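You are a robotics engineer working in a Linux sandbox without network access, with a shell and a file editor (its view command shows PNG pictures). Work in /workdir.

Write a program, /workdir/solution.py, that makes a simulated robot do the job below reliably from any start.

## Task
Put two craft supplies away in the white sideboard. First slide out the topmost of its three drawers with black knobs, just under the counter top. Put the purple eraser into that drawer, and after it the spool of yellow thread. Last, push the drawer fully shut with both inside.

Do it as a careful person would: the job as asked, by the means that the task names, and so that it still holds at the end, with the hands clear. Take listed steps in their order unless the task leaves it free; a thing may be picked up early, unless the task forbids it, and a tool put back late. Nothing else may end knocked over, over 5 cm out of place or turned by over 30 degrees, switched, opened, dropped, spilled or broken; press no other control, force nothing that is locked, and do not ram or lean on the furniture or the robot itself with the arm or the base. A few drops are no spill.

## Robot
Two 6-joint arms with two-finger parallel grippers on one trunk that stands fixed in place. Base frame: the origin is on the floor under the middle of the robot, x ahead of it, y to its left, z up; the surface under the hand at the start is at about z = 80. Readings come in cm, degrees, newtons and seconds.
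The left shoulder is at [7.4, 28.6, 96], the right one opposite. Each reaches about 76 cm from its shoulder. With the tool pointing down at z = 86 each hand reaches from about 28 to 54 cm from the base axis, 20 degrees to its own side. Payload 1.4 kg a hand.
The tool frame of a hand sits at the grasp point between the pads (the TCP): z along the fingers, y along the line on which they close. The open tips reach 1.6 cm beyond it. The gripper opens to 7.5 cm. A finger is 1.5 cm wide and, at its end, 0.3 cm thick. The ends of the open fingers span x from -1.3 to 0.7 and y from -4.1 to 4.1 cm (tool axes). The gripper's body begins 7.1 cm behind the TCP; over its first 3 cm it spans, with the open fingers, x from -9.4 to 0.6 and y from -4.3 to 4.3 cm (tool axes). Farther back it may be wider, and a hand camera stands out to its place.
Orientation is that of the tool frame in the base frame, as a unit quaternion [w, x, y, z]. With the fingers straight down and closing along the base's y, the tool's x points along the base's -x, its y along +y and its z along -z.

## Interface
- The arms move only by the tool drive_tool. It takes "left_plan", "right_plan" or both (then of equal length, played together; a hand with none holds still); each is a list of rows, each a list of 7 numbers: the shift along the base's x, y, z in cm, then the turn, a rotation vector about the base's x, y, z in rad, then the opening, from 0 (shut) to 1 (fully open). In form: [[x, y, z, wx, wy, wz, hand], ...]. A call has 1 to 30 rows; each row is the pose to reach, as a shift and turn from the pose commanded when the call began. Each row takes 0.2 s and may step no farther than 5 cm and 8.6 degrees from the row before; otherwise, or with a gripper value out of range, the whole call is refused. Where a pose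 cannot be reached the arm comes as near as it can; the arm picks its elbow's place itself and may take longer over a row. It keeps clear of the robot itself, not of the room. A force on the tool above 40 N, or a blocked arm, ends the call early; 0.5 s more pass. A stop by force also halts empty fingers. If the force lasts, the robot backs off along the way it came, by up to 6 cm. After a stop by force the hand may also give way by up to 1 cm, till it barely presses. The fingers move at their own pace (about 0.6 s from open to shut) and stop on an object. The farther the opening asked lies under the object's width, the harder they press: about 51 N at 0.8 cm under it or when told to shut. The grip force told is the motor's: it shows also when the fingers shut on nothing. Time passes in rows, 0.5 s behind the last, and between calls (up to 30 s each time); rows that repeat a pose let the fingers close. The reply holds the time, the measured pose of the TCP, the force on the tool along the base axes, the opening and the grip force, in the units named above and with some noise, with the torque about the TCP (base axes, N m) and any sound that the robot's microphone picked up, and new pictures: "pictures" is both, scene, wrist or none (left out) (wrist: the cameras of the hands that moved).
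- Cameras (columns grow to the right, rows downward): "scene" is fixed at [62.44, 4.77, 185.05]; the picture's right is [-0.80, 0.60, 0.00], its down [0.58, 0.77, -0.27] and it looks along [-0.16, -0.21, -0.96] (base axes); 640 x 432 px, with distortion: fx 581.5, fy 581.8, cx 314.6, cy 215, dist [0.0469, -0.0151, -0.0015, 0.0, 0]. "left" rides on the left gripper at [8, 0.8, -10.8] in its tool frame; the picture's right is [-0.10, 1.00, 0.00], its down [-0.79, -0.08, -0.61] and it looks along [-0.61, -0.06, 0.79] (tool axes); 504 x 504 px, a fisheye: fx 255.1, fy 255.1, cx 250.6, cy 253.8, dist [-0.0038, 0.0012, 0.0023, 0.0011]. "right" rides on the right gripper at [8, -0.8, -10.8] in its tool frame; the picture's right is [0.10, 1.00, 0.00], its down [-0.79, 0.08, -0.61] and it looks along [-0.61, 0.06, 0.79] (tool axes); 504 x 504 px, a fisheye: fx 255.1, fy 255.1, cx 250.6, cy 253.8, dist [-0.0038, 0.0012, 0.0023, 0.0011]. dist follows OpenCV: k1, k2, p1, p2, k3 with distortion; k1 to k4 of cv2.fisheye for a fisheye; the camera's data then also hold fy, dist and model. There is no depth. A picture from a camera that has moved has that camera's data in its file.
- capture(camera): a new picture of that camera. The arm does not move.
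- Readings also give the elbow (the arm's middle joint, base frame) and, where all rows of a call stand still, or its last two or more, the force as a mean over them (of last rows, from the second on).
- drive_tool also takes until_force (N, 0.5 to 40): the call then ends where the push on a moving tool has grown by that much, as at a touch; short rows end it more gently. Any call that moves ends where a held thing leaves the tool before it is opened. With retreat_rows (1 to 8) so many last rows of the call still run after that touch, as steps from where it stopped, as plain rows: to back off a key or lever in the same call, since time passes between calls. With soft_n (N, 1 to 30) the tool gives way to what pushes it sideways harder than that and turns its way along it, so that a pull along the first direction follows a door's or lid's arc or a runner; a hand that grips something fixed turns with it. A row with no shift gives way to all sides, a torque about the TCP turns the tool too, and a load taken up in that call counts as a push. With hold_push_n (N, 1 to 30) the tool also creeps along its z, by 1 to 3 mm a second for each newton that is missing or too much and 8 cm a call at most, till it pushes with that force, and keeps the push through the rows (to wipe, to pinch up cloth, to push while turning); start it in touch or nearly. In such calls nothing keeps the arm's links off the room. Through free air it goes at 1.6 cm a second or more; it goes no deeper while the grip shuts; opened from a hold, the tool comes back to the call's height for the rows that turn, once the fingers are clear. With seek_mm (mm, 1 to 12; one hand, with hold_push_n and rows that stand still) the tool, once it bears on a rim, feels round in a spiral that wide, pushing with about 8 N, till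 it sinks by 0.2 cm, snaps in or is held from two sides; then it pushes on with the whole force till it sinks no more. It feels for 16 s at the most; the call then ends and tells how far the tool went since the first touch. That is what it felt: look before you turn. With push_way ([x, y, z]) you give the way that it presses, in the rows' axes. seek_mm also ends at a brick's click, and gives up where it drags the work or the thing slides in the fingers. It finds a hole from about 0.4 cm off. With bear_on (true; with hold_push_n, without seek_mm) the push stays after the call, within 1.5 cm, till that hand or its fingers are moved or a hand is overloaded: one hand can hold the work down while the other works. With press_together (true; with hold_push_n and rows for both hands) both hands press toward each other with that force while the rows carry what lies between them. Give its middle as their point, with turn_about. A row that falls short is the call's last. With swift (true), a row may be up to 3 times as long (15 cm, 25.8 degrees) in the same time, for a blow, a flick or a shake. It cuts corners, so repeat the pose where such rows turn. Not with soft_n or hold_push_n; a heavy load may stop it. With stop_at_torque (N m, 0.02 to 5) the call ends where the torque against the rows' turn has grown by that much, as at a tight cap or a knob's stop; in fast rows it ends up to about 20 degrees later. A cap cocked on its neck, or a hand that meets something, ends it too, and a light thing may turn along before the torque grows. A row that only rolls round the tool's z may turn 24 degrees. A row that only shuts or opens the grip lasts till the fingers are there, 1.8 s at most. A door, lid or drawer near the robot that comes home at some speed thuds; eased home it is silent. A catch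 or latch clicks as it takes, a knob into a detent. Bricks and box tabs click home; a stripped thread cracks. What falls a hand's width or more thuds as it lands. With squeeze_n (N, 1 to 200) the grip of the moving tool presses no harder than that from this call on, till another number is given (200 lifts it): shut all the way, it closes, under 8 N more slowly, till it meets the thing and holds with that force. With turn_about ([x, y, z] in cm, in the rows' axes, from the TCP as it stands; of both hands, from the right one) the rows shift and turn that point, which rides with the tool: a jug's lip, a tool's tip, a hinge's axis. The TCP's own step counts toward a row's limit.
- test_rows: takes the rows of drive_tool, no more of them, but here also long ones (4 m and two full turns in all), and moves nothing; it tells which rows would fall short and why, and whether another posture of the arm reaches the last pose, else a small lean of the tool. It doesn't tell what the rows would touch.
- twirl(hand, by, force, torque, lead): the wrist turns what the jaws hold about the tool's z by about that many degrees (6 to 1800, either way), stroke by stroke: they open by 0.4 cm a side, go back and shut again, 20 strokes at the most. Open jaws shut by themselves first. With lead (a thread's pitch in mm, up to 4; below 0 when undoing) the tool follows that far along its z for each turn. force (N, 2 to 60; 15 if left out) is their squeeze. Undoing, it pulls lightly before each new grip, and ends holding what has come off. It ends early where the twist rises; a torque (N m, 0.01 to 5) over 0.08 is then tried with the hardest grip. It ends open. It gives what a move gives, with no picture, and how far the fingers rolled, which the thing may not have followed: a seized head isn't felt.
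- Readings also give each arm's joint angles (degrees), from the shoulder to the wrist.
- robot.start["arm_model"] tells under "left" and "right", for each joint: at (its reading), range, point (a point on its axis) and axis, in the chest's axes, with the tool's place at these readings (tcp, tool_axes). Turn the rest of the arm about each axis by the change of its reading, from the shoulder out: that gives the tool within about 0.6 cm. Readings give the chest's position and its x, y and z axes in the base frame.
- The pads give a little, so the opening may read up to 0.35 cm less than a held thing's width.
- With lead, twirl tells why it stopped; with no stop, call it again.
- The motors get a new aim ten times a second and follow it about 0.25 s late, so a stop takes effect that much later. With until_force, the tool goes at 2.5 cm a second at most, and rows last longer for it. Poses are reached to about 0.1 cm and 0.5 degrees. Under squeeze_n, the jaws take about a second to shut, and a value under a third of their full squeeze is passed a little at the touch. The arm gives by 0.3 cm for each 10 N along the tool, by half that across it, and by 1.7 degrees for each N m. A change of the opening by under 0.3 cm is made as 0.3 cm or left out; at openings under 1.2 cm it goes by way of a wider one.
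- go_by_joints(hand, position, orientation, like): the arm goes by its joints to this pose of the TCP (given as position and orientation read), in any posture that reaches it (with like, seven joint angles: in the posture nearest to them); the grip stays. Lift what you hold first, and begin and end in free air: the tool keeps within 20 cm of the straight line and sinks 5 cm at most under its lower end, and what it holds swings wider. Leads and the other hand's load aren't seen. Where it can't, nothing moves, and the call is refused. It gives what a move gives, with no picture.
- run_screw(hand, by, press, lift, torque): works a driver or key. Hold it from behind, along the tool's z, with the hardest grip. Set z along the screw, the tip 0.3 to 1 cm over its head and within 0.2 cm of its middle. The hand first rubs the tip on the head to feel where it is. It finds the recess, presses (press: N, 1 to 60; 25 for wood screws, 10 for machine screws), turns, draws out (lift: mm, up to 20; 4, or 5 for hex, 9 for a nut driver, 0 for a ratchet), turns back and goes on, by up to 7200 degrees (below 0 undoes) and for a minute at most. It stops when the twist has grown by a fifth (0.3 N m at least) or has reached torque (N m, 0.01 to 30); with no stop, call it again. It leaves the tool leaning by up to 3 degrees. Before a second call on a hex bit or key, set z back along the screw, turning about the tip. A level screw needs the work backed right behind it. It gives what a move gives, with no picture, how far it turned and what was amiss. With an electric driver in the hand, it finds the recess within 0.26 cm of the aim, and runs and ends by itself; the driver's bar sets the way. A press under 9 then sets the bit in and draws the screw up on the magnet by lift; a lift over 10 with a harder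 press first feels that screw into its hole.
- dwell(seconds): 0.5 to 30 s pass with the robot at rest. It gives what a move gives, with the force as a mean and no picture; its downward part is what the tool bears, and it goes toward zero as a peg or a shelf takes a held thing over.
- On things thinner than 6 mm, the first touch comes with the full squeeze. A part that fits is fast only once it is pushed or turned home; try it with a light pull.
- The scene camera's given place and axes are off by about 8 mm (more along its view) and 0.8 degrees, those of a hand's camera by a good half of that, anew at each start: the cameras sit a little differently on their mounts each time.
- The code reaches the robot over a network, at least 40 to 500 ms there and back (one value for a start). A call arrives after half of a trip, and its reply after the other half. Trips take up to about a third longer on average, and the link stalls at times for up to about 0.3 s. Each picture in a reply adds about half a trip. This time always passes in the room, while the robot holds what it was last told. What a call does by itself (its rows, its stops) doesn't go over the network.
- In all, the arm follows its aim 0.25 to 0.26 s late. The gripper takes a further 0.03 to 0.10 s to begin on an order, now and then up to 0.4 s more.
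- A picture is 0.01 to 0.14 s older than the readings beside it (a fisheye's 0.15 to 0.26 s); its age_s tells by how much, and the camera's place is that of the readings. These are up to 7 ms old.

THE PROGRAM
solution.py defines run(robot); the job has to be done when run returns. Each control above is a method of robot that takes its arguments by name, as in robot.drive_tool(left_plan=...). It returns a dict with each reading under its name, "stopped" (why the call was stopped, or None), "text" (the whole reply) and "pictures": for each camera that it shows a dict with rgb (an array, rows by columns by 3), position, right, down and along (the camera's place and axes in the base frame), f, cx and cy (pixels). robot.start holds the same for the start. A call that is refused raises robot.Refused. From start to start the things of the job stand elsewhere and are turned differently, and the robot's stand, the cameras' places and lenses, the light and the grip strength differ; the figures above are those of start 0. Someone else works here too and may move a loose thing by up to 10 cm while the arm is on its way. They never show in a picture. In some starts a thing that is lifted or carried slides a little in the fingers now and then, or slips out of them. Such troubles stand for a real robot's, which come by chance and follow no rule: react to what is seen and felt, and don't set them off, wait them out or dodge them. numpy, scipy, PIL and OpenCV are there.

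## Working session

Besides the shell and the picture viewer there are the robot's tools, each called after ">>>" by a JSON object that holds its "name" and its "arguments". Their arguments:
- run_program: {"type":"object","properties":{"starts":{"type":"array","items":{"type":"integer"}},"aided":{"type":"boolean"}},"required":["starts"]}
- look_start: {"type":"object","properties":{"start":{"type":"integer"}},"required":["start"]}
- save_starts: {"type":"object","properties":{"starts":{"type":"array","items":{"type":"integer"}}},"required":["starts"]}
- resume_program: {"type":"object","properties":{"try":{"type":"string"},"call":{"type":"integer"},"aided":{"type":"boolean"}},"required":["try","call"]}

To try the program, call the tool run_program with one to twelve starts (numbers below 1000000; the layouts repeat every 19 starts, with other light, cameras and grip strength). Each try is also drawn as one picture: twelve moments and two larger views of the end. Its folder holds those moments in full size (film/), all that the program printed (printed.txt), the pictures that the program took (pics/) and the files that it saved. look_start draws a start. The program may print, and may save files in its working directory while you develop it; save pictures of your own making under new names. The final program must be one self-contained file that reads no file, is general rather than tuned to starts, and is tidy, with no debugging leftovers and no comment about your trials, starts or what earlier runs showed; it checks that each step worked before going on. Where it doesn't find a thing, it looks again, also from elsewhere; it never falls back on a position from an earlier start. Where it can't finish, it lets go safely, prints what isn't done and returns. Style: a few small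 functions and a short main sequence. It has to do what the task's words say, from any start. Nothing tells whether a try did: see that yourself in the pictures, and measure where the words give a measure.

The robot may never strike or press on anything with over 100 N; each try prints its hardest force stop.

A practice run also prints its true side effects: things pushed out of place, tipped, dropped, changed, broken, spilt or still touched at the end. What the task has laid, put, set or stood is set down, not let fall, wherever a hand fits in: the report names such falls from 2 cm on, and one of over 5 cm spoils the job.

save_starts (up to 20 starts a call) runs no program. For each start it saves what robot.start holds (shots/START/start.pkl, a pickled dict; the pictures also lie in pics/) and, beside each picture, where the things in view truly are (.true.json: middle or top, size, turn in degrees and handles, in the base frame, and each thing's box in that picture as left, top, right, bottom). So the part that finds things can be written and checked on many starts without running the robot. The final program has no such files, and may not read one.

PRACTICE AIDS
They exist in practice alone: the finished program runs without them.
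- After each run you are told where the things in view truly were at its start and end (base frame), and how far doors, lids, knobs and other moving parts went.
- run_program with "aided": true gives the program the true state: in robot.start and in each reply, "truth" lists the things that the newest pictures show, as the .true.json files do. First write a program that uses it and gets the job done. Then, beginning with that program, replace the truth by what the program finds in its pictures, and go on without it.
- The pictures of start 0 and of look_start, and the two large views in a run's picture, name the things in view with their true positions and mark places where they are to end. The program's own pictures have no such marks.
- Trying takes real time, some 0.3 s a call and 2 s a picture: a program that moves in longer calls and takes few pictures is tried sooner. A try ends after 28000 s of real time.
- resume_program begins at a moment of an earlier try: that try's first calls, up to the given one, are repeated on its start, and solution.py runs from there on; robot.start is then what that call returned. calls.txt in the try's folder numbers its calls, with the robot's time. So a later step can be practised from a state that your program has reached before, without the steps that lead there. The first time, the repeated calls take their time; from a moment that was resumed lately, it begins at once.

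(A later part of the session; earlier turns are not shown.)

```bash
cd /workdir && ls && wc main.py && cat main.py
```

```text
an.py
base.py
cam.py
dbg.py
e1.py
kin.py
log.txt
main.py
meas.py
meas2.py
meas3.py
meas4.py
mm.py
mont.py
ov.py
pics
pk.py
pnp.py
reach1.py
runs
sh.py
shots
solution.py
start0
t1.py
t2.py
t3.py
t4.py
tab.py
tmp
tv.py
  677  3590 29700 main.py
"""Slide out the sideboard's top drawer, put the eraser and the spool in, and shut it.

Lengths are in cm, angles in degrees. A pose is a pair (position, Rotation) of the TCP.
"""
import itertools
from collections import namedtuple

import cv2
import numpy as np
from numpy.linalg import norm
from scipy.optimize import least_squares
from scipy.spatial.distance import cdist
from scipy.spatial.transform import Rotation

UP = np.array([0.0, 0.0, 1.0])

# The sideboard's build, in axes (out, side, up) from the head of the top drawer's knob.
COUNTER_Z, RAIL_Z, KNOB_Z, FLOOR_Z = 80.0, 73.0, 66.0, 57.6
KNOBS = np.array([[0, 0, 0], [0, 0, -23.6], [0, 0, -47.2], [0, 26.9, -0.3], [0, -26.9, -0.3]])
KNOB_WIDTH = 3.5
COUNTER_EDGE, DRAWER_FRONT, DRAWER_HALF_WIDTH = -0.5, -5.3, 17.3

# The hand, in tool axes.
FULL_OPENING = 7.5
PICK_OPENING = 6.0
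TIP_CORNERS = np.array([[0.7, -3.9, 1.6], [0.7, 3.9, 1.6]])
HAND = np.array([[x, side * y, z] for side in (-1, 1) for x, y, z in [
    (0.7, 3.3, 1.6), (-1.3, 3.3, 1.6), (0.7, 3.8, -1), (-1.8, 3.8, -1), (0.6, 6.2, -7), (-9.4, 4.3, -7),
    (-4.4, 6.2, -8), (-12, 3, -17), (9.5, 2.5, -9.5), (9.5, 2.5, -12.5), (9.5, 0, -9.5), (9.5, 0, -12.5)]])
WRIST, WRIST_REACH = np.array([-4.4, 0, -24.0]), 51.0
TRAVEL_Z = 94.0


class Unfinished(Exception):
    """A step could not be done."""


# ---------------------------------------------------------------- shapes

def sleeve(length, width, height):
    """A paper sleeve with open ends: its top face, and what its sides add to the outline."""
    return np.array([[x * reach, y * width, z] for x in (-0.5, 0.5) for y in (-0.5, 0.5)
                     for reach, z in ((length, height), (length / 2, 0.2))])


def rings(*radii_and_heights):
    turn = np.linspace(0, 2 * np.pi, 24, endpoint=False)
    return np.vstack([np.c_[r * np.cos(turn), r * np.sin(turn), np.full(24, h)]
                      for r, h in radii_and_heights])


def thread(radius, bottom, top):
    """The thread that shows under an upright spool's top flange, for an eye that looks along x."""
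    base = rings((radius, bottom))
    return np.vstack([base[base[:, 0] < 0.01], [-0.35, radius, top], [-0.35, -radius, top]])


def purple(r, g, b):
    return np.where((r > 1.05 * g) & (b > 0.8 * r), (b - g) / (b + g + 10), 0), b - g


def yellow(r, g, b):
    return np.where((r > g) & (g > 0.48 * r), (g - 1.5 * b) / (g + b + 10), 0), g - b


# One way a thing can rest: the points of its coloured part (x along its length), its width
# between the fingers, and whether it looks the same from all sides.
Rest = namedtuple("Rest", "points width sink round")
Thing = namedtuple("Thing", "name colour rests")
Place = namedtuple("Place", "position yaw rest in_drawer")

KNOB_HEAD = rings((KNOB_WIDTH / 2, 0), (1.3, 0.4), (1.3, -0.4))[:, ::-1]
ERASER = Thing("eraser", purple, [Rest(sleeve(3.76, 2.28, 1.2), 2.2, -1.0, False),
                                  Rest(sleeve(3.76, 1.28, 2.2), 1.2, 0.6, False)])
SPOOL = Thing("spool", yellow, [Rest(thread(1.18, 0.45, 3.52), 2.7, 1.0, True),
                                Rest(rings((1.2, -1.7), (1.2, 1.7))[:, ::-1] + 1.4 * UP, 2.7, -1.0, False)])


# ---------------------------------------------------------------- geometry

def turn(yaw):
    return Rotation.from_euler("z", yaw, degrees=True)


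def bearing(vector):
    return np.degrees(np.arctan2(vector[1], vector[0]))


def attitude(heading, tilt, lean=0):
    """Fingers down, then tipped forward by tilt and sideways by lean, facing heading."""
    return Rotation.from_euler("ZXY", [heading, lean, 180 - tilt], degrees=True)


def at_height(position, z):
    return np.array([position[0], position[1], z])


class Sideboard:
    """Where the sideboard stands: its top knob when shut and as it is now, and its facing."""

    def __init__(self, knob, yaw):
        self.knob, self.handle, self.yaw, self.contents = knob, knob, yaw, []

    @property
    def out(self):
        return turn(self.yaw).apply([1, 0, 0])

    @property
    def pulled(self):
        return (self.handle - self.knob) @ self.out

    def point(self, out, side, z):
        return at_height(self.knob, z) + turn(self.yaw).apply([out, side, 0])

    def local(self, points):
        return turn(-self.yaw).apply(points - at_height(self.knob, 0))

    def room(self, points):
        """The least distance of the points from the open drawer's rim; below 0 outside it."""
        out, side, z = np.atleast_2d(self.local(points)).T
        return np.min([np.maximum(out - COUNTER_EDGE, z - COUNTER_Z),
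                       np.maximum(self.pulled + DRAWER_FRONT - out, z - COUNTER_Z),
                       np.maximum(DRAWER_HALF_WIDTH - abs(side), z - RAIL_Z)])

    def may_lie(self, position, eye):
        """Whether a thing at this position on the counter or the drawer's floor can be seen."""
        out, side, z = self.local(position)
        if z > RAIL_Z:
            return -35 < out < COUNTER_EDGE + 3 and abs(side) < 42
        sight = position + (eye - position) * min(1, (COUNTER_Z - z) / (eye[2] - z))
        return (self.local(sight)[0] > COUNTER_EDGE - 2 and out < self.pulled
                and abs(side) < DRAWER_HALF_WIDTH + 4)


# ---------------------------------------------------------------- cameras

def lens(picture):
    return np.array([[picture["f"], 0, picture["cx"]], [0, picture["fy"], picture["cy"]], [0, 0, 1.0]])


def axes(picture):
    return np.c_[picture["right"], picture["down"], picture["along"]]


def project(picture, points):
    seen = ((points - picture["position"]) @ axes(picture)).reshape(-1, 1, 3)
    model = cv2.fisheye if picture["model"] == "fisheye" else cv2
    pixels, _ = model.projectPoints(seen, np.zeros(3), np.zeros(3), lens(picture), picture["dist"])
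    return pixels.reshape(-1, 2)


def on_level(picture, pixel, z):
    """Where the pixel's line of sight comes down to the height z, or None."""
    model = cv2.fisheye if picture["model"] == "fisheye" else cv2
    flat = model.undistortPoints(np.float64(pixel).reshape(1, 1, 2), lens(picture), picture["dist"])
    ray = axes(picture) @ np.append(flat, 1)
    drop = z - picture["position"][2]
    return picture["position"] + ray * drop / ray[2] if drop < 0 and ray[2] < -0.1 else None


def adjusted(picture, change):
    """The picture with its camera shifted and turned along the camera's own axes."""
    old = axes(picture)
    right, down, along = (old @ Rotation.from_rotvec(change[3:], degrees=True).as_matrix()).T
    return dict(picture, position=picture["position"] + old @ change[:3],
                right=right, down=down, along=along)


def brightness(picture):
    return cv2.GaussianBlur(picture["rgb"].astype(np.float32), (0, 0), 0.8).max(axis=2)


def contours(mask):
    found, _ = cv2.findContours(mask.astype(np.uint8), cv2.RETR_EXTERNAL, cv2.CHAIN_APPROX_NONE)
    return [c.reshape(-1, 2) for c in found]


def fingertip(bright, expected):
    """The pixel of the dark fingertip that points up near the expected one, or None."""
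    corner = np.int32(expected) - 30
    window = bright[corner[1]:corner[1] + 66, corner[0]:corner[0] + 60]
    dark, light = np.percentile(window, [3, 65])
    if light < 1.7 * dark:
        return None
    finger = max(contours(window < dark + 0.35 * (light - dark)), key=cv2.contourArea)
    top = finger[finger[:, 1] <= finger[:, 1].min() + 2]
    if top[:, 1].min() < 3 or finger[:, 1].max() < 65 or np.ptp(top[:, 0]) > 10:
        return None
    return corner + [top[:, 0].mean(), top[:, 1].min() - 0.5]


def mount_error(picture, bright, tips):
    """How the hand's camera sits off its given place, told by the fingertips; None if unseen."""
    seen = [fingertip(bright, pixel) for pixel in project(picture, tips)]
    if any(pixel is None for pixel in seen):
        return None
    fit = least_squares(lambda change: np.append(
        project(adjusted(picture, change), tips) - seen, change / 0.5), np.zeros(6))
    return fit.x if fit.cost < 15 else None


# ---------------------------------------------------------------- seeing

WAYS = rings((1, 0))[:, :2]


def outline(pixels):
    """How far the pixels reach in each direction of the picture."""
    return (pixels @ WAYS.T).max(axis=0)


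def fit_shape(picture, seen, points, guess, yaws, slack):
    """Position, yaw and relative misfit of the shape whose outline matches the seen one."""
    def misfit(v):
        shown = outline(project(picture, turn(v[3]).apply(points) + v[:3]))
        return np.r_[(shown - seen) / 2.5, (v[:3] - guess) / slack, (v[3] - yaw) / yaw_slack]

    yaw_slack = 2 if len(yaws) == 1 else 200
    fits = []
    for yaw in yaws:
        fits.append(least_squares(misfit, np.append(guess, yaw), x_scale=[1, 1, 1, 30], max_nfev=20))
    best = min(fits, key=lambda fit: fit.cost)
    radius = seen.mean()
    return best.x[:3], best.x[3], 2.5 * np.sqrt(2 * best.cost / len(seen)) / (radius + 5)


def dark_spots(picture):
    """Middles and outlines of the roundish dark spots on a light ground."""
    bright = brightness(picture)
    ground = cv2.morphologyEx(bright, cv2.MORPH_CLOSE, np.ones((71, 71), np.uint8))
    spots = []
    for edge in contours(bright < 0.55 * ground):
        middle, radius = cv2.minEnclosingCircle(edge)
        if 3 < radius < 40 and cv2.contourArea(edge) > 0.45 * np.pi * radius ** 2:
            spots.append((np.array(middle), outline(edge) + 0.3))
    return spots


def see_sideboard(picture):
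    """The sideboard, from the pattern of its knobs; None unless four of them match."""
    spots = np.array([middle for middle, _ in dark_spots(picture)])
    level = [p for p in (on_level(picture, spot, KNOB_Z) for spot in spots) if p is not None]

    def offsets(v):
        knobs = turn(v[2]).apply(KNOBS) + [v[0], v[1], KNOB_Z]
        gaps = project(adjusted(picture, v[3:]), knobs)[:, None] - spots
        return gaps[range(len(KNOBS)), norm(gaps, axis=2).argmin(axis=1)]

    def misfit(v):
        return np.r_[offsets(v).ravel() / 2, v[3:6] / 0.8, v[6:] / 2.5]

    fits = []
    for top, door in itertools.permutations(level, 2):
        if abs(norm(door - top) - KNOBS[3, 1]) < 9:
            out = np.cross(UP, door - top)
            yaw = bearing(out * np.sign(out @ (picture["position"] - top)))
            fits.append(least_squares(misfit, np.r_[top[:2], yaw, np.zeros(6)],
                                      loss="cauchy", f_scale=2, max_nfev=40))
    for fit in sorted(fits, key=lambda fit: fit.cost):
        matched = norm(offsets(fit.x), axis=1) < 4
        if matched[0] and matched.sum() >= 4:
            return Sideboard(at_height(fit.x, KNOB_Z), fit.x[2])
    return None


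def see_knob(picture, expected, yaw):
    """The middle of the knob's head near the expected place, from a close picture, or None."""
    fits = [fit_shape(picture, seen, KNOB_HEAD, expected, [yaw], 5) for _, seen in dark_spots(picture)]
    fits = [fit for fit in fits if fit[2] < 0.08 and norm(fit[0] - expected) < 8]
    return min(fits, key=lambda fit: fit[2])[0] if fits else None


def coloured_spots(picture, colour):
    """Middles and outlines of the spots of a colour, whatever the cast of the light."""
    rgb = cv2.GaussianBlur(picture["rgb"].astype(np.float32), (0, 0), 0.8)
    high, low = rgb.max(axis=2), rgb.min(axis=2)
    pale = rgb[(low > 0.6 * high) & (high < 250) & (high >= min(np.median(high), 120))]
    white = np.median(pale, axis=0) if len(pale) > 100 else np.ones(3)
    purity, strength = colour(*np.moveaxis(rgb * white.mean() / white, 2, 0))
    core = (purity > 0.16) & (strength > 10)
    core = cv2.morphologyEx(core.astype(np.uint8), cv2.MORPH_OPEN, np.ones((2, 2), np.uint8))
    core = cv2.morphologyEx(core, cv2.MORPH_CLOSE, np.ones((5, 5), np.uint8))
    spots = []
    for edge in contours(core):
        if cv2.contourArea(edge) > 25:
            near = cv2.fillConvexPoly(np.zeros_like(core), cv2.convexHull(edge), 1)
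            level = np.median(strength[near & core > 0])
            near = cv2.dilate(near, np.ones((5, 5), np.uint8)) > 0
            pixels = np.argwhere(near & (strength > 0.45 * level))[:, ::-1]
            spots.append((pixels.mean(axis=0), outline(pixels) + 0.3))
    return spots


def see_thing(picture, thing, board):
    """The place of the thing on the counter or in the open drawer, or None."""
    best, least = None, 0.13
    for middle, seen in coloured_spots(picture, thing.colour):
        for z, rest in itertools.product((COUNTER_Z, FLOOR_Z), thing.rests):
            guess = on_level(picture, middle, z + rest.points[:, 2].mean())
            if guess is not None and board.may_lie(at_height(guess, z), picture["position"]):
                yaws = [bearing(guess - picture["position"])] if rest.round else [0, 60, 120]
                position, yaw, misfit = fit_shape(picture, seen, rest.points, at_height(guess, z),
                                                  yaws, np.array([20, 20, 1.0]))
                misfit *= 1 if rest is thing.rests[0] else 1.5
                if misfit < least:
                    best, least = Place(position, yaw, rest, z == FLOOR_Z), misfit
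    return best


# ---------------------------------------------------------------- the arms

class Arm:
    """One arm with its hand and camera, and the latest readings of it."""

    def __init__(self, robot, hand):
        self.robot, self.hand, self.reply = robot, hand, robot.start
        self.opening = FULL_OPENING
        self.shoulder = np.array(robot.start["arm_model"][hand]["point"][0])
        self.shoulder[2] = robot.start["chest position"][2]
        self.mount, self.brightest = np.zeros(6), 0

    def read(self, name):
        return np.array(self.reply[f"{self.hand}_{name}"])

    @property
    def position(self):
        return self.read("position")

    @property
    def rotation(self):
        return Rotation.from_quat(np.roll(self.read("orientation"), -1))

    def rows(self, poses, step, most):
        """Rows that lead straight from pose to pose, with at most so many for each."""
        rows, (start, held) = [], (self.position, self.rotation)
        for position, rotation in poses:
            shift, spin = position - start, (rotation * held.inv()).as_rotvec()
            count = min(most, 1 + int(max(norm(shift) / step, norm(spin) / 0.13)))
            for part in np.arange(1, count + 1) / count:
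                turned = Rotation.from_rotvec(part * spin) * held * self.rotation.inv()
                row = np.r_[start + part * shift - self.position, turned.as_rotvec()]
                rows.append(row.tolist() + [self.opening / FULL_OPENING])
            start, held = position, rotation
        return rows

    def stretch(self, position, rotation):
        """The reach that is left over in this pose."""
        offset = position + rotation.apply(WRIST) - self.shoulder
        return WRIST_REACH - np.hypot(norm(offset[:2]) - 2, offset[2])

    def can_follow(self, poses):
        rows = self.rows(poses, 4, 30 // len(poses))
        return "every row is in reach" in self.robot.test_rows(**{f"{self.hand}_plan": rows})["text"]

    def drive(self, position, rotation=None, step=4.0, **options):
        """Go straight to the pose; tell whether the move was stopped on the way."""
        rows = self.rows([(position, self.rotation if rotation is None else rotation)], step, 29)
        self.reply = self.robot.drive_tool(**{f"{self.hand}_plan": rows + rows[-1:]}, **options)
        return bool(self.reply["stopped"])

    def move(self, *poses):
        for pose in poses:
            if self.drive(*pose):
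                raise Unfinished(f"the {self.hand} arm was stopped: {self.reply['stopped']}")

    def settle(self, position, rotation):
        """Go to the pose, and make up for what friction leaves of the way."""
        for _ in range(4):
            self.move((position, rotation))
            if norm(self.position - position) < 0.4:
                return

    def lower(self, target):
        """Go down to the target in small steps; tell whether the hand came to rest on something.

        The wrist yields under a few newtons, so a touch shows in the height and not in the force.
        """
        heights = [self.position[2]]
        while heights[-1] > target[2]:
            aside = at_height(target - self.position, 0)
            stopped = self.drive(self.position + 0.5 * aside * (norm(aside) > 0.4) - 0.3 * UP)
            heights.append(self.position[2])
            under_way = len(heights) > 8 or (len(heights) > 3 and heights[0] - heights[-4] > 0.3)
            if stopped or (under_way and heights[-4] - heights[-1] < 0.2):
                return True
        return False

    def ease_off(self):
        """Lift the fingertips just clear of what they rest on."""
        surface = self.position[2]
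        for _ in range(16):
            gap = self.position[2] - surface
            if not 0.15 < gap < 0.55:
                self.drive(self.position + np.sign(0.3 - gap) * 0.25 * UP)

    def set_opening(self, opening):
        self.opening = opening
        self.drive(self.position)

    def holds(self, width):
        return abs(self.read("opening") - width) < 0.6 and self.read("finger_force") > 5

    def rise(self):
        """Go up to where the hand clears everything, drawn in as far as its reach demands."""
        position = at_height(self.position, max(TRAVEL_Z, self.position[2]))
        inward = at_height(self.shoulder - position, 0)
        while self.stretch(position, self.rotation) < 1.5 and norm(position - self.shoulder) > 30:
            position = position + inward / norm(inward)
        self.drive(position)

    def park(self):
        self.rise()
        self.move((np.array([25, 1.4 * self.shoulder[1], 100]), attitude(0, 0)))

    def look(self):
        """A picture from the hand's camera, with the camera's place trued on the open fingertips."""
        picture = self.robot.capture(camera=self.hand)["pictures"][self.hand]
        if self.read("opening") > FULL_OPENING - 0.15:
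            self.brightest = np.maximum(self.brightest, brightness(picture))
            error = mount_error(picture, self.brightest, self.rotation.apply(TIP_CORNERS) + self.position)
            self.mount = self.mount if error is None else error
        return adjusted(picture, self.mount)


# ---------------------------------------------------------------- the drawer

def find_sideboard(arm):
    for radius, heading in itertools.product((32, 26), (-25, -45, -5, -65, 15)):
        position = at_height(arm.shoulder, TRAVEL_Z + 2) + turn(heading).apply([radius, 0, 0])
        pose = position, attitude(heading, 27)
        if arm.can_follow([pose]):
            arm.move(pose)
            board = see_sideboard(arm.look())
            if board:
                return board
    raise Unfinished("the sideboard's knobs were not found")


def way_to_knob(board, handle, rotation):
    """Poses that lead from above, clear of the counter's edge, to just in front of the knob."""
    front = handle + (10 if board.local(handle)[0] < 7 else 3) * board.out
    return [(at_height(front, TRAVEL_Z - 2), attitude(board.yaw + 180, 35)),
            (front + 7 * UP, rotation), (handle + 3 * board.out + UP, rotation)]


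def plan_pull(board, arms):
    """The arm and the hand's rotation with the most reach for the pull, and the pull's length."""
    for reach, arm, roll, tilt in itertools.product((30, 27, 25, 23, 21), arms, (0, 20, -20, 35), (60, 56)):
        rotation = Rotation.from_rotvec(roll * board.out, degrees=True) * attitude(board.yaw + 180, tilt)
        near, far = board.knob - 2 * board.out, board.knob + reach * board.out
        poses = (way_to_knob(board, board.knob, rotation) + [(near, rotation), (far, rotation)]
                 + way_to_knob(board, far, rotation)[::-1])
        if arm.stretch(near, rotation) > 0 and arm.can_follow(poses):
            return arm, rotation, min(reach, 26)
    raise Unfinished("the drawer's knob is out of reach")


def spot_knob(arm, board):
    """Correct the knob's place by a close look; tell whether it was seen."""
    seen = see_knob(arm.look(), board.handle, board.yaw)
    board.handle = board.handle if seen is None else seen
    return seen is not None


def grip_knob(arm, board, rotation):
    for _ in range(3):
        for stage in (0, 1, 2):
            arm.move(way_to_knob(board, board.handle, rotation)[stage])
            seen = stage > 0 and spot_knob(arm, board)
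        if seen:
            arm.settle(board.handle + 0.2 * board.out, rotation)
            arm.set_opening(0)
            if arm.holds(KNOB_WIDTH):
                return
        leave_knob(arm, board, rotation)
    raise Unfinished("the knob could not be gripped")


def leave_knob(arm, board, rotation):
    """Let go and back away; tell whether the knob was seen on the way."""
    arm.set_opening(FULL_OPENING)
    *away, near = way_to_knob(board, board.handle, rotation)
    arm.move(near)
    seen = spot_knob(arm, board)
    arm.move(*away[::-1])
    return seen


def slide_drawer(arm, board, to, **options):
    """Move the held knob till the drawer is so far out; tell whether it was stopped before."""
    start = arm.position
    stopped = arm.drive(start + (to - board.pulled) * board.out, **options)
    board.handle = board.handle + arm.position - start
    return stopped


def open_drawer(board, arms):
    """Pull the top drawer out; returns the arm and the rotation that did it."""
    arm, rotation, length = plan_pull(board, arms)
    for attempt in range(3):
        grip_knob(arm, board, rotation)
        board.knob = board.knob if attempt else board.handle
        slide_drawer(arm, board, length, step=1.2, soft_n=6)
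        if leave_knob(arm, board, rotation) and board.pulled > length - 4:
            board.yaw = bearing(board.handle - board.knob)
            arm.park()
            return arm, rotation
    raise Unfinished("the drawer did not come out")


def shut_drawer(arm, board, rotation):
    """Ease the drawer in, press it home, and see that its knob is back where it was."""
    for force in (14, 22, 28):
        grip_knob(arm, board, rotation)
        slide_drawer(arm, board, min(board.pulled, 1.5), step=0.9, soft_n=6)
        home = slide_drawer(arm, board, -3, step=0.2, until_force=force)
        if leave_knob(arm, board, rotation) and home and board.pulled < 0.5:
            arm.park()
            return
    raise Unfinished("the drawer did not go home")


# ---------------------------------------------------------------- the things

def views(arm, board):
    """Pictures of the counter and the open drawer, each from another place."""
    for out, side, z in ((-12, 8, COUNTER_Z), (9, 0, FLOOR_Z), (-12, 26, COUNTER_Z), (-22, 12, COUNTER_Z)):
        target = board.point(out, side, TRAVEL_Z)
        heading = bearing(target - arm.shoulder)
        pose = target - turn(heading).apply([14 if z == COUNTER_Z else 8, 0, 0]), attitude(heading, 28)
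        if arm.can_follow([pose]):
            arm.rise()
            arm.move(pose)
            yield arm.look()
    arm.park()
    yield arm.robot.capture(camera="scene")["pictures"]["scene"]


def find_thing(arm, board, thing, pictures):
    """The place of the thing, and the places of the other things that are in its way."""
    for picture in pictures:
        place = see_thing(picture, thing, board)
        if place:
            others = [see_thing(picture, other, board) for other in (ERASER, SPOOL) if other is not thing]
            return place, [other for other in others if other and not other.in_drawer] + board.contents
    raise Unfinished(f"the {thing.name} was not found")


def grip_point(base, rotation):
    """Where the TCP is when the fingertips touch the surface on both sides of the base point."""
    tips = rotation.apply(HAND[HAND[:, 2] > 1])
    return base - at_height(tips.mean(axis=0) * 0.3, tips[:, 2].min())


def way_to_thing(base, rotation):
    """Poses that lead from above to the grip, the last one."""
    grip = grip_point(base, rotation)
    near, along = grip + 3.5 * UP, rotation.apply([0, 0, 1])
    if base[2] < RAIL_Z:
        return [(at_height(grip, COUNTER_Z + 7), rotation), (near + 5 * UP, rotation),
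                (near, rotation), (grip, rotation)]
    return [(near - 10 * along, rotation), (near - 5 * along, rotation), (near, rotation), (grip, rotation)]


def awkwardness(arm, board, base, rotation, others):
    """What speaks against having the hand at this base point: little room, little reach left."""
    poses = way_to_thing(base, rotation)
    hand = rotation.apply(HAND) + poses[-1][0]
    room = board.room(hand) if base[2] < RAIL_Z else 9
    for other in others:
        body = turn(other.yaw).apply(other.rest.points) + other.position
        room = min(room, cdist(np.vstack([hand, base]), body).min() - 1.5)
    stretch = min(arm.stretch(*pose) for pose in poses)
    if room < -1 or stretch < 0:
        return np.inf
    return max(0, 3.5 - room) ** 2 + max(0, 2.5 - stretch) ** 2


def drawer_spots(arm, board, tilt, lean, others):
    """Cost, base point and rotation of the spots where a thing can be set down, best first."""
    middle = (COUNTER_EDGE + board.pulled + DRAWER_FRONT) / 2
    spots = []
    for out, side, swing in itertools.product((0, -2.5, 2.5), range(-10, 7, 2), (0, -15, 15, 30)):
        base, rotation = board.point(middle + out, side, FLOOR_Z), attitude(board.yaw - 90 + swing, tilt, lean)
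        cost = awkwardness(arm, board, base, rotation, others) + abs(swing) / 60 + abs(out) / 10 - side / 4
        spots.append((cost, base, rotation))
    return sorted((spot for spot in spots if spot[0] < np.inf), key=lambda spot: spot[0])


def plan_carry(arm, board, place, others):
    """The hand's rotation for the grip, and the poses that take the thing into the drawer."""
    ahead = bearing(place.position - arm.shoulder)
    if place.rest.round:
        headings = [(ahead + swing, abs(swing) / 30) for swing in range(-90, 91, 15)]
    else:
        headings = [(place.yaw + flip + skew, (skew / 10) ** 2) for flip in (0, 180) for skew in range(-30, 31, 10)]
    plans = []
    for tilt, lean in itertools.product((12, 20, 27, 33, 39, 45), (0, -8, 8)):
        spots = drawer_spots(arm, board, tilt, lean, others)[:3]
        for (heading, cost), (spot_cost, *spot) in itertools.product(headings, spots):
            rotation = attitude(heading, tilt, lean)
            cost += awkwardness(arm, board, place.position, rotation, others)
            plans.append((cost + spot_cost + abs(lean) / 2 + abs(tilt - 25) / 12, rotation, spot))
    for cost, rotation, spot in sorted(plans, key=lambda plan: plan[0])[:60]:
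        way_in, way_down = way_to_thing(place.position, rotation), way_to_thing(*spot)
        if cost < np.inf and arm.can_follow(way_in + way_in[1:2] + way_down[:1] + way_down[-1:]):
            return rotation, way_down
    raise Unfinished("it lies out of reach")


def pick_up(arm, board, thing, place, rotation):
    """Close in on the thing under fresh looks and grip it; None if it was missed or has moved."""
    for stage in (0, 1, 2):
        arm.move(way_to_thing(place.position, rotation)[stage])
        seen = see_thing(arm.look(), thing, board)
        if seen is None or seen.rest is not place.rest or norm((seen.position - place.position)[:2]) > 2.5:
            return None
        if not seen.rest.round:
            rotation = turn((seen.yaw - place.yaw + 90) % 180 - 90) * rotation
        place = seen
    arm.opening = PICK_OPENING
    grip = grip_point(place.position, rotation)
    arm.move((grip + 2 * UP, rotation))
    if arm.lower(grip + place.rest.sink * UP):
        arm.ease_off()
    if arm.position[2] > grip[2] + 2.2:
        return None
    arm.opening = 0
    arm.drive(arm.position - 0.2 * UP)
    return place if arm.holds(place.rest.width) else None


def set_down(arm, board, place, way_down):
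    """Carry the held thing over the counter into the drawer, and lower it till it rests."""
    carry_z = way_down[0][0][2]
    side = np.clip(board.local(place.position)[1], -8, 8)
    lifted = arm.position + 5 * UP, arm.rotation
    poses = [lifted] if place.in_drawer else [lifted, (board.point(-3, side, carry_z), way_down[0][1]), way_down[0]]
    for position, rotation in poses + way_down[2:3]:
        if arm.drive(position, rotation, step=2.5) or not arm.holds(place.rest.width):
            return
    arm.lower(way_down[-1][0] - 4 * UP)
    arm.set_opening(place.rest.width + 2)
    arm.move((arm.position + 8 * UP, arm.rotation))


def stow(arm, board, thing):
    """Put the thing into the open drawer, and see that it is there."""
    pictures = views(arm, board)
    for _ in range(8):
        place, others = find_thing(arm, board, thing, pictures)
        if place.in_drawer:
            board.contents.append(place)
            return
        rotation, way_down = plan_carry(arm, board, place, others)
        place = pick_up(arm, board, thing, place, rotation)
        if place:
            set_down(arm, board, place, way_down)
        arm.set_opening(FULL_OPENING)
        if not place:
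            arm.rise()
        pictures = itertools.chain([arm.look()], views(arm, board))
    raise Unfinished(f"the {thing.name} could not be picked up")


def run(robot):
    left, right = Arm(robot, "left"), Arm(robot, "right")
    try:
        right.park()
        board = find_sideboard(left)
        puller, rotation = open_drawer(board, (left, right))
        stow(right, board, ERASER)
        stow(right, board, SPOOL)
        right.park()
        shut_drawer(puller, board, rotation)
    except Unfinished as trouble:
        print("Not done:", trouble)
```

```bash
cd /workdir && cat dbg.py sh.py pk.py mm.py t3.py tv.py t2.py; ls runs 2>/dev/null | tail -20
```

```text
# ======== development wrapper
import functools, pickle, time
np.set_printoptions(precision=2, suppress=True, linewidth=220)
LOG = open("log.txt", "w")
TRUTH = {}
def say(*a):
    print(*a, file=LOG, flush=True)
def short(v):
    if isinstance(v, Place):
        return f"P({v.position} y{v.yaw:.0f} w{v.rest.width}{'r' if v.rest.round else ''}{' DRAWER' if v.in_drawer else ''})"
    if isinstance(v, Sideboard):
        return f"B({v.knob} h{v.handle} y{v.yaw:.1f} p{v.pulled:.2f})"
    if isinstance(v, Rotation):
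        e = v.as_euler("ZXY", degrees=True)
        return f"R(h{e[0]:.0f} t{(180 - e[2] + 180) % 360 - 180:.0f} l{e[1]:.0f})"
    if isinstance(v, Arm):
        return v.hand
    if isinstance(v, Thing):
        return v.name
        return "pic"
    if isinstance(v, (list, tuple)):
        return "[" + ",".join(short(x) for x in v[-3:]) + "]"
    return str(v)
def traced(f, enter=False):
    @functools.wraps(f)
    def g(*a, **k):
        if enter:
            say(">>", f.__name__, *map(short, a))
        t = time.time()
        r = f(*a, **k)
        say("<<" if enter else "  ", f.__name__, *([] if enter else [short(x) for x in a if isinstance(x, Thing)]), "=", short(r), *([] if enter else [f"{time.time() - t:.1f}s"]))
        return r
    return g
for _n in "see_sideboard see_knob see_thing plan_pull plan_carry".split():
    globals()[_n] = traced(globals()[_n])
for _n in "grip_knob slide_drawer open_drawer shut_drawer pick_up set_down stow".split():
    globals()[_n] = traced(globals()[_n], True)
class Spy:
    def __init__(s, robot):
        s.robot, s.start, s.Refused, s.n = robot, robot.start, robot.Refused, 0
    def __getattr__(s, name):
        def call(**k):
            r = getattr(s.robot, name)(**k)
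            s.n += 1
            if name == "capture": s.last = r
            if name == "drive_tool":
                h = "left" if "left_plan" in k else "right"
                rows = k[h + "_plan"]
                if QUIET is not None and not r["stopped"]:
                    QUIET.append(r[h + "_position"][2])
                    return r
                say(f"{s.n:3d} {h[0]} t{r['t']} n{len(rows)} d{np.array(rows[-1][:3])} -> {r[h + '_position']} F{r[h + '_ft_force']} op{r[h + '_opening']}/{r[h + '_finger_force']:.0f}",
                    {a: b for a, b in k.items() if "plan" not in a} or "", "TOUCH" if "changed by as much" in (r["stopped"] or "") else (r["stopped"] or "")[:150], *[l[:260] for l in r["text"].split("\n") if "sound" in l or "heard" in l or "short" in l or "reach" in l][:2])
            elif name == "capture":
                say(f"{s.n:3d} capture", k["camera"], *[f"{t['name'][:2]}{t['centre']}y{t.get('yaw')}" for t in r.get("truth", []) if t["name"] in ("eraser", "thread spool") and t["centre"][2] < 86])
            elif name == "test_rows" and "every row" not in r["text"]:
                say(f"{s.n:3d} test", r["text"][:150].replace("\n", " "))
            return r
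        return call
_holds = Arm.holds
def holds(self, width):
    if PICS and not getattr(self, "shot", False):
        self.robot.capture(camera=self.hand)
    self.shot = True
    return _holds(self, width)
Arm.holds = holds
_so = Arm.set_opening
def set_opening(self, opening):
    if PICS and 0 < opening < 5:
        self.robot.capture(camera=self.hand)
    self.shot = False
    _so(self, opening)
Arm.set_opening = set_opening
def quiet(f):
    def g(self, *a):
        global QUIET
        QUIET = []
        z = self.position
        try:
            r = f(self, *a)
        finally:
            zs, QUIET = QUIET, None
        say("  ", f.__name__, *a, "from", z, "z:", *[f"{v:.2f}" for v in zs], "to", self.position, "=", r, "op", self.read("opening"))
        return r
    return g
QUIET = None
Arm.lower, Arm.ease_off = quiet(Arm.lower), quiet(Arm.ease_off)
_park = Arm.park
def park(self):
    say("mount", self.hand, self.mount)
    _park(self)
Arm.park = park
PICS = True
_run = run
def run(robot):
    _run(Spy(robot))
# condensed view of logs: sh.py run_no_from [run_no_to]
import sys,glob,re
for d in sorted(glob.glob('runs/*')):
    n=int(d[5:8])
    if not int(sys.argv[1])<=n<=int(sys.argv[2] if len(sys.argv)>2 else sys.argv[1]): continue
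    print('=====',d,open(d+'/printed.txt').read()[-200:].strip())
    for l in open(d+'/log.txt'):
        l=l.rstrip()
        if re.match(r'\s*\d+ [lr] t',l):
            if not re.search('stopped|reach|sound|heard|left the|TOUCH',l): continue
            l=re.sub(r' n\d+ d\[.*?\]','',l)[:230]
        elif 'capture' in l or l.startswith('>>') or l.startswith('mount') or ' test ' in l or 'see_knob = [' in l or l.endswith('= None') and l.startswith('<<') and 'pick' not in l or 'slide_drawer' in l: continue
        elif 'see_thing' in l and 'None' not in l and 'DRAWER' not in l: continue
        elif 'plan_carry' in l: l=re.sub(r',\[\[\[.*\[\[','@',l)
        print(re.sub(r' \d\.\ds$','',re.sub(' +',' ',l))[:230])
# pk.py rundir n1 n2 ... -> picture stems of the captures with these call numbers
import sys,glob,re
def stems(run,ns):
    caps=[int(l.split()[0]) for l in open(run+'/calls.txt') if 'capture' in l]
    pics=sorted(f[:-4] for f in glob.glob(run+'/pics/*.png') if '/000_' not in f)
    return [pics[caps.index(int(n))] for n in ns]
if __name__=='__main__':
    ext=''
    if sys.argv[1]=='-p': ext='.png';sys.argv.pop(1)
    print(' '.join(s+ext for s in stems(sys.argv[1],sys.argv[2:])))
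import sys,cv2,numpy as np
# mm.py out ncol scale files...
out,n,sc=sys.argv[1],int(sys.argv[2]),float(sys.argv[3]);ims=[]
for f in sys.argv[4:]:
    im=cv2.imread(f);im=cv2.resize(im,None,fx=sc,fy=sc,interpolation=cv2.INTER_AREA if sc<1 else cv2.INTER_CUBIC)
    p=f.split('/');cv2.putText(im,(p[1][:14]+' ' if p[0]=='runs' else '')+p[-1][:-4],(3,14),0,.5,(0,255,0),1);ims.append(im)
H=max(i.shape[0] for i in ims);W=max(i.shape[1] for i in ims)
ims=[cv2.copyMakeBorder(i,0,H-i.shape[0],0,W-i.shape[1],0) for i in ims]
while len(ims)%n: ims.append(np.zeros_like(ims[0]))
cv2.imwrite(out,np.vstack([np.hstack(ims[i:i+n]) for i in range(0,len(ims),n)]))
import numpy as np,main as M,cam,cv2,sys
ims=[]
for f in sys.argv[1:]:
    p=cam.load(f)
    for th in (M.ERASER,M.SPOOL):
        sp=M.coloured_spots(p,th.colour)
        B=M.Sideboard(np.array([56.4,-6.9,66]),135,24);pl=M.see_thing(p,th,B)
        if pl is None: continue
        px=M.project(p,M.turn(pl.yaw).apply(pl.rest.points)+pl.position);c=px.mean(0).astype(int)
        im=cv2.copyMakeBorder(p['rgb'][...,::-1],60,60,60,60,0)[c[1]:c[1]+120,c[0]:c[0]+120];im=cv2.resize(im,None,fx=4,fy=4,interpolation=cv2.INTER_CUBIC)
        h=cv2.convexHull(((px-c+60+.5)*4-.5).astype(np.int32));cv2.polylines(im,[h],True,(0,255,0),1)
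        cv2.putText(im,'%s z%.2f'%(f[-9:],pl.position[2]),(3,14),0,.5,(0,255,0),1);ims.append(im)
while len(ims)%3: ims.append(ims[0]*0)
cv2.imwrite('tmp/a.png',np.vstack([np.hstack(ims[i:i+3]) for i in range(0,len(ims),3)]))
import pickle,json,time,numpy as np,main as M,cam
from scipy.spatial.transform import Rotation as Rot
np.set_printoptions(precision=2,suppress=True,linewidth=200)
def tr(s):
    T={}
    for c in ('scene','left','right'):
        for t in json.load(open(f'shots/{s}/pics/000_{c}.true.json'))['things']:
            if t['name']=='thread spool' and t['centre'][2]>86: continue
            T.setdefault(t['name'],t)
    return T
if __name__=='__main__':
  import sys
  for s in map(int,sys.argv[1:]) if sys.argv[1:] else range(19):
    d=pickle.load(open(f'shots/{s}/start.pkl','rb'));T=tr(s);K=np.array(T['top sideboard drawer']['handles'][0])
    t=time.time();b=M.see_sideboard(d['pictures']['left']);o=f'{s} '+('None' if b is None else f'{(b.knob-K)[:2]} {b.yaw%360-135:.1f}')+' %.1fs'%(time.time()-t)
    B=M.Sideboard(K,135);B.pulled=24
    for th,nm in((M.ERASER,'eraser'),(M.SPOOL,'thread spool')):
        t=time.time();p=M.see_thing(d['pictures']['scene'],th,B)
        o+=' | None' if p is None else f" | {p.position-M.at_height(T[nm]['centre'],80)} "+(f"{(p.yaw-T[nm]['yaw']+90)%180-90:.0f}" if th is M.ERASER else '')+(' ALT' if p.rest is not th.rests[0] else '')+(' DRAWER' if p.in_drawer else '')
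        o+=' %.1fs'%(time.time()-t)
    p=d['pictures']['left'];q=d['left_orientation'];R=Rot.from_quat([*q[1:],q[0]]);tips=R.apply(M.TIP_CORNERS)+d['left_position']
    e=M.mount_error(p,M.brightness(p),tips);o+=f' | {e}'
    print(o)
import numpy as np,main as M,kin,pickle,itertools
from scipy.spatial.transform import Rotation as Rot
np.set_printoptions(precision=1,suppress=True,linewidth=200)
n=np.array([-.7071,.7071,0])
for K,hand in (([49.4,-28.1,66],'right'),([49.4,-14,67],'left'),([52.9,-17.5,67],'left'),([56.4,-6.9,67],'left'),([60,-3.4,67],'left')):
  for rho in (0,20,-20):
    out=[]
    for tilt in (70,65,60,55,50,45):
        R=(Rot.from_rotvec(n*rho,degrees=True)*M.attitude(-45,tilt)).as_matrix();q=None;ok=[]
        for d in range(-4,38,2):
            q1,c=kin.ik(hand,K+n*d,R,q0=q,tries=1 if ok else 2)
            if c<.1: ok.append(d);q=q1
            elif ok: break
        out.append(f'{tilt}:{ok[0]}..{ok[-1]}' if ok else f'{tilt}:-')
    print(K,hand,rho,out,q)
002_start0
003_start17
004_start17
005_start17
006_start17
006_start6
007_start0
008_start0
009_start0
010_start0
011_start0
012_start1
012_start4
012_start5
```

```bash
cd /workdir && python sh.py 12; cat kin.py; ls runs/012_start5 runs/012_start5/film | head -50
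```

```text
===== runs/012_start1 Not done: the left arm was stopped: stopped in row 2 (left hand): the force on the tool passed its limit at 62 N (the readings are from after the stop); the commanded pose is now the measured one
 see_sideboard = B([ 51.78 -15.45 66. ] h[ 51.78 -15.45 66. ] y138.0 p0.00)
 plan_pull = [left,R(h-42 t56 l-20),23] 27.6s
 57 l t36.0 -> [47.75, -14.76, 68.48] F[2.6, -1.6, -0.8] op7.49/0 stopped in row 2 (left hand): the force on the tool passed its limit at 62 N (the readings are from after the stop); the commanded pose is now the mea
===== runs/012_start4 
 see_sideboard = B([ 49.21 -30.71 66. ] h[ 49.21 -30.71 66. ] y133.3 p0.00)
 plan_pull = [right,R(h-47 t56 l0),25]
<< open_drawer = [right,R(h-47 t56 l0)]
 plan_carry = [R(h49 t27 l0)@ 44.31 -23.66 59.34],R(h45 t27 l0)]]]
 lower [ 49.49 -40.28 79.51] from [ 49.33 -40.27 82.37] z: 82.15 81.91 81.63 81.53 81.51 81.48 to [ 49.71 -40.28 81.48] = True op 5.98
 ease_off from [ 49.71 -40.28 81.48] z: 81.48 81.48 81.49 81.50 81.50 81.54 81.53 81.55 81.69 to [ 48.71 -39.8 81.69] = None op 5.98
<< pick_up = P([ 49.69 -40.05 78.77] y48 w2.2)
 lower [ 44.31 -23.66 55.34] from [ 44.21 -23.72 63.41] z: 63.03 62.66 62.42 62.11 61.83 61.48 61.27 60.88 60.59 60.34 60.04 59.76 59.41 59.13 59.01 59.00 59.00 to [ 45.16 -23.55 59. ] = True op 2.08
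 see_thing eraser = P([ 45.4 -22.5 55.67] y47 w2.2 DRAWER)
 see_thing spool = None
 see_thing eraser = P([ 45.92 -21.16 56.87] y44 w2.2 DRAWER)
 plan_carry = [R(h-8 t27 l0)@ 49.92 -17.96 59.34],R(h45 t27 l0)]]]
 lower [ 60.59 -36.21 81.62] from [ 60.9 -36.36 82.96] z: 82.75 82.30 82.29 81.69 81.54 to [ 60.73 -36.31 81.54] = False op 5.98
<< pick_up = P([ 60.89 -36.25 78.88] y-4 w2.7r)
 lower [ 49.92 -17.96 55.34] from [ 49.88 -17.75 63.63] z: 63.36 63.06 62.72 62.51 62.17 61.85 61.57 61.25 60.91 60.66 60.33 60.05 59.72 59.45 59.18 59.14 59.14 59.12 to [ 50.27 -17.68 59.12] = True op 2.5
 see_thing spool = P([ 49.89 -17.62 56.35] y50 w2.7r DRAWER)
 see_thing eraser = P([ 44.79 -22.54 56.19] y47 w2.2 DRAWER)
152 r t153.1 -> [50.25, -28.91, 64.62] F[-2.6, 0.0, 2.4] op3.36/53 {'until_force': 14} TOUCH heard: click
===== runs/012_start5 
 see_sideboard = B([61.91 -3.88 66. ] h[61.91 -3.88 66. ] y136.2 p0.00)
 plan_pull = [left,R(h-44 t60 l0),26]
<< open_drawer = [left,R(h-44 t60 l0)]
 plan_carry = [R(h38 t39 l0)@55.04 3.47 59.28],R(h44 t39 l0)]]]
 lower [ 63.55 -17.7 80.76] from [ 64. -17.68 84.32] z: 83.71 83.34 83.16 82.88 82.52 82.49 82.46 82.44 to [ 64.15 -17.63 82.44] = True op 6.0
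 ease_off from [ 64.15 -17.63 82.44] z: 82.45 82.47 82.50 82.50 82.54 82.52 82.56 82.61 to [ 63.33 -17.68 82.61] = None op 6.0
<< pick_up = P([ 63.85 -17.48 80.08] y36 w2.2)
 lower [55.04 3.47 55.28] from [55.22 3.54 62.69] z: 62.49 62.12 61.87 61.52 61.30 61.29 61.17 61.16 to [56.34 2.96 61.16] = True op 2.12
 see_thing eraser = P([55.48 6.22 57.87] y41 w2.2 DRAWER)
 see_thing spool = None
 see_thing eraser = P([53.66 2.54 57.1 ] y41 w2.2 DRAWER)
 plan_carry = [R(h15 t27 l0)@52.2 0.76 59.34],R(h44 t27 l0)]]]
 lower [ 57.88 -15.73 82.58] from [ 58.41 -15.59 83.93] z: 83.17 82.90 82.40 to [ 58.07 -15.66 82.4 ] = False op 6.0
<< pick_up = P([ 58.17 -15.65 79.83] y20 w2.7r)
 lower [52.2 0.76 55.34] from [51.98 0.7 63.06] z: 62.89 62.56 62.28 62.02 61.77 61.50 61.12 60.86 60.52 60.28 60.25 60.19 60.19 to [52.9 1.41 60.19] = True op 2.4
 see_thing spool = P([53.52 0.83 57.52] y43 w2.7r DRAWER)
 see_thing eraser = None
120 l t158.1 -> [59.18, -3.28, 65.75] F[-1.0, 0.2, 1.1] op3.38/60 {'until_force': 14} TOUCH
135 l t177.6 -> [60.32, -4.48, 65.71] F[-1.8, 0.6, 0.8] op3.35/60 {'until_force': 22} TOUCH heard: click
import pickle,numpy as np
from scipy.spatial.transform import Rotation as Rot
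from scipy.optimize import least_squares
D=pickle.load(open('/workdir/shots/0/start.pkl','rb'))
def fk(hand,q,M=None,pts=False):
    m=(M or D['arm_model'])[hand]
    R=np.eye(3);t=np.zeros(3);P=[]
    for i in range(7):
        p=np.array(m['point'][i]);a=np.array(m['axis'][i])
        P.append(R@p+t+[0,0,96])
        if not a.any(): continue
        r=Rot.from_rotvec(a/np.linalg.norm(a)*np.radians(q[i]-m['at'][i])).as_matrix()
        t=R@(p-r@p)+t;R=R@r
    out=(R@np.array(m['tcp'])+t+[0,0,96],R@np.array(m['tool_axes']).T)
    return out+(np.array(P),) if pts else out
IDX=[0,1,3,4,5,6]
def ik(hand,p,R,q0=None,tries=1):
    m=D['arm_model'][hand];rg=np.array(m['range'])[IDX]
    q0=np.array(m['at'] if q0 is None else q0,float)
    def full(x):
        q=np.zeros(7);q[IDX]=x;return q
    def f(x):
        a,b=fk(hand,full(x))
        return np.r_[a-p,Rot.from_matrix(b@R.T).as_rotvec()*30]
    best=None;rng=np.random.default_rng(0)
    for k in range(tries):
        x0=np.clip(q0[IDX],rg[:,0]+1,rg[:,1]-1) if k==0 else rng.uniform(rg[:,0],rg[:,1])
        s=least_squares(f,x0,bounds=(rg[:,0],rg[:,1]),max_nfev=60)
        if best is None or s.cost<best.cost: best=s
        if best.cost<1e-3:break
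    return full(best.x),np.sqrt(2*best.cost)
def frame(z,x):
    z=np.array(z,float);z/=np.linalg.norm(z);x=np.array(x,float);x=x-z*(x@z);x/=np.linalg.norm(x)
    return np.c_[x,np.cross(z,x),z]
if __name__=='__main__':
    np.set_printoptions(precision=2,suppress=True)
    for h in('left','right'):
        p,R,P=fk(h,[0,0,0,90,90,90,0],pts=True);print(h,p,R,P,sep='\n')
    for s in (1,4,18):
        d=pickle.load(open(f'shots/{s}/start.pkl','rb'))
        for h in('left','right'): print(fk(h,d[h+'_joint angles'])[0],d[h+'_position'],d[h+'_joint angles'])
runs/012_start5:
calls.txt
film
film.png
log.txt
pics
printed.txt
solution.py

runs/012_start5/film:
00_0s.png
01_16s.png
02_27s.png
03_43s.png
04_60s.png
05_73s.png
06_90s.png
07_103s.png
08_123s.png
09_145s.png
10_166s.png
11_189s.png
```

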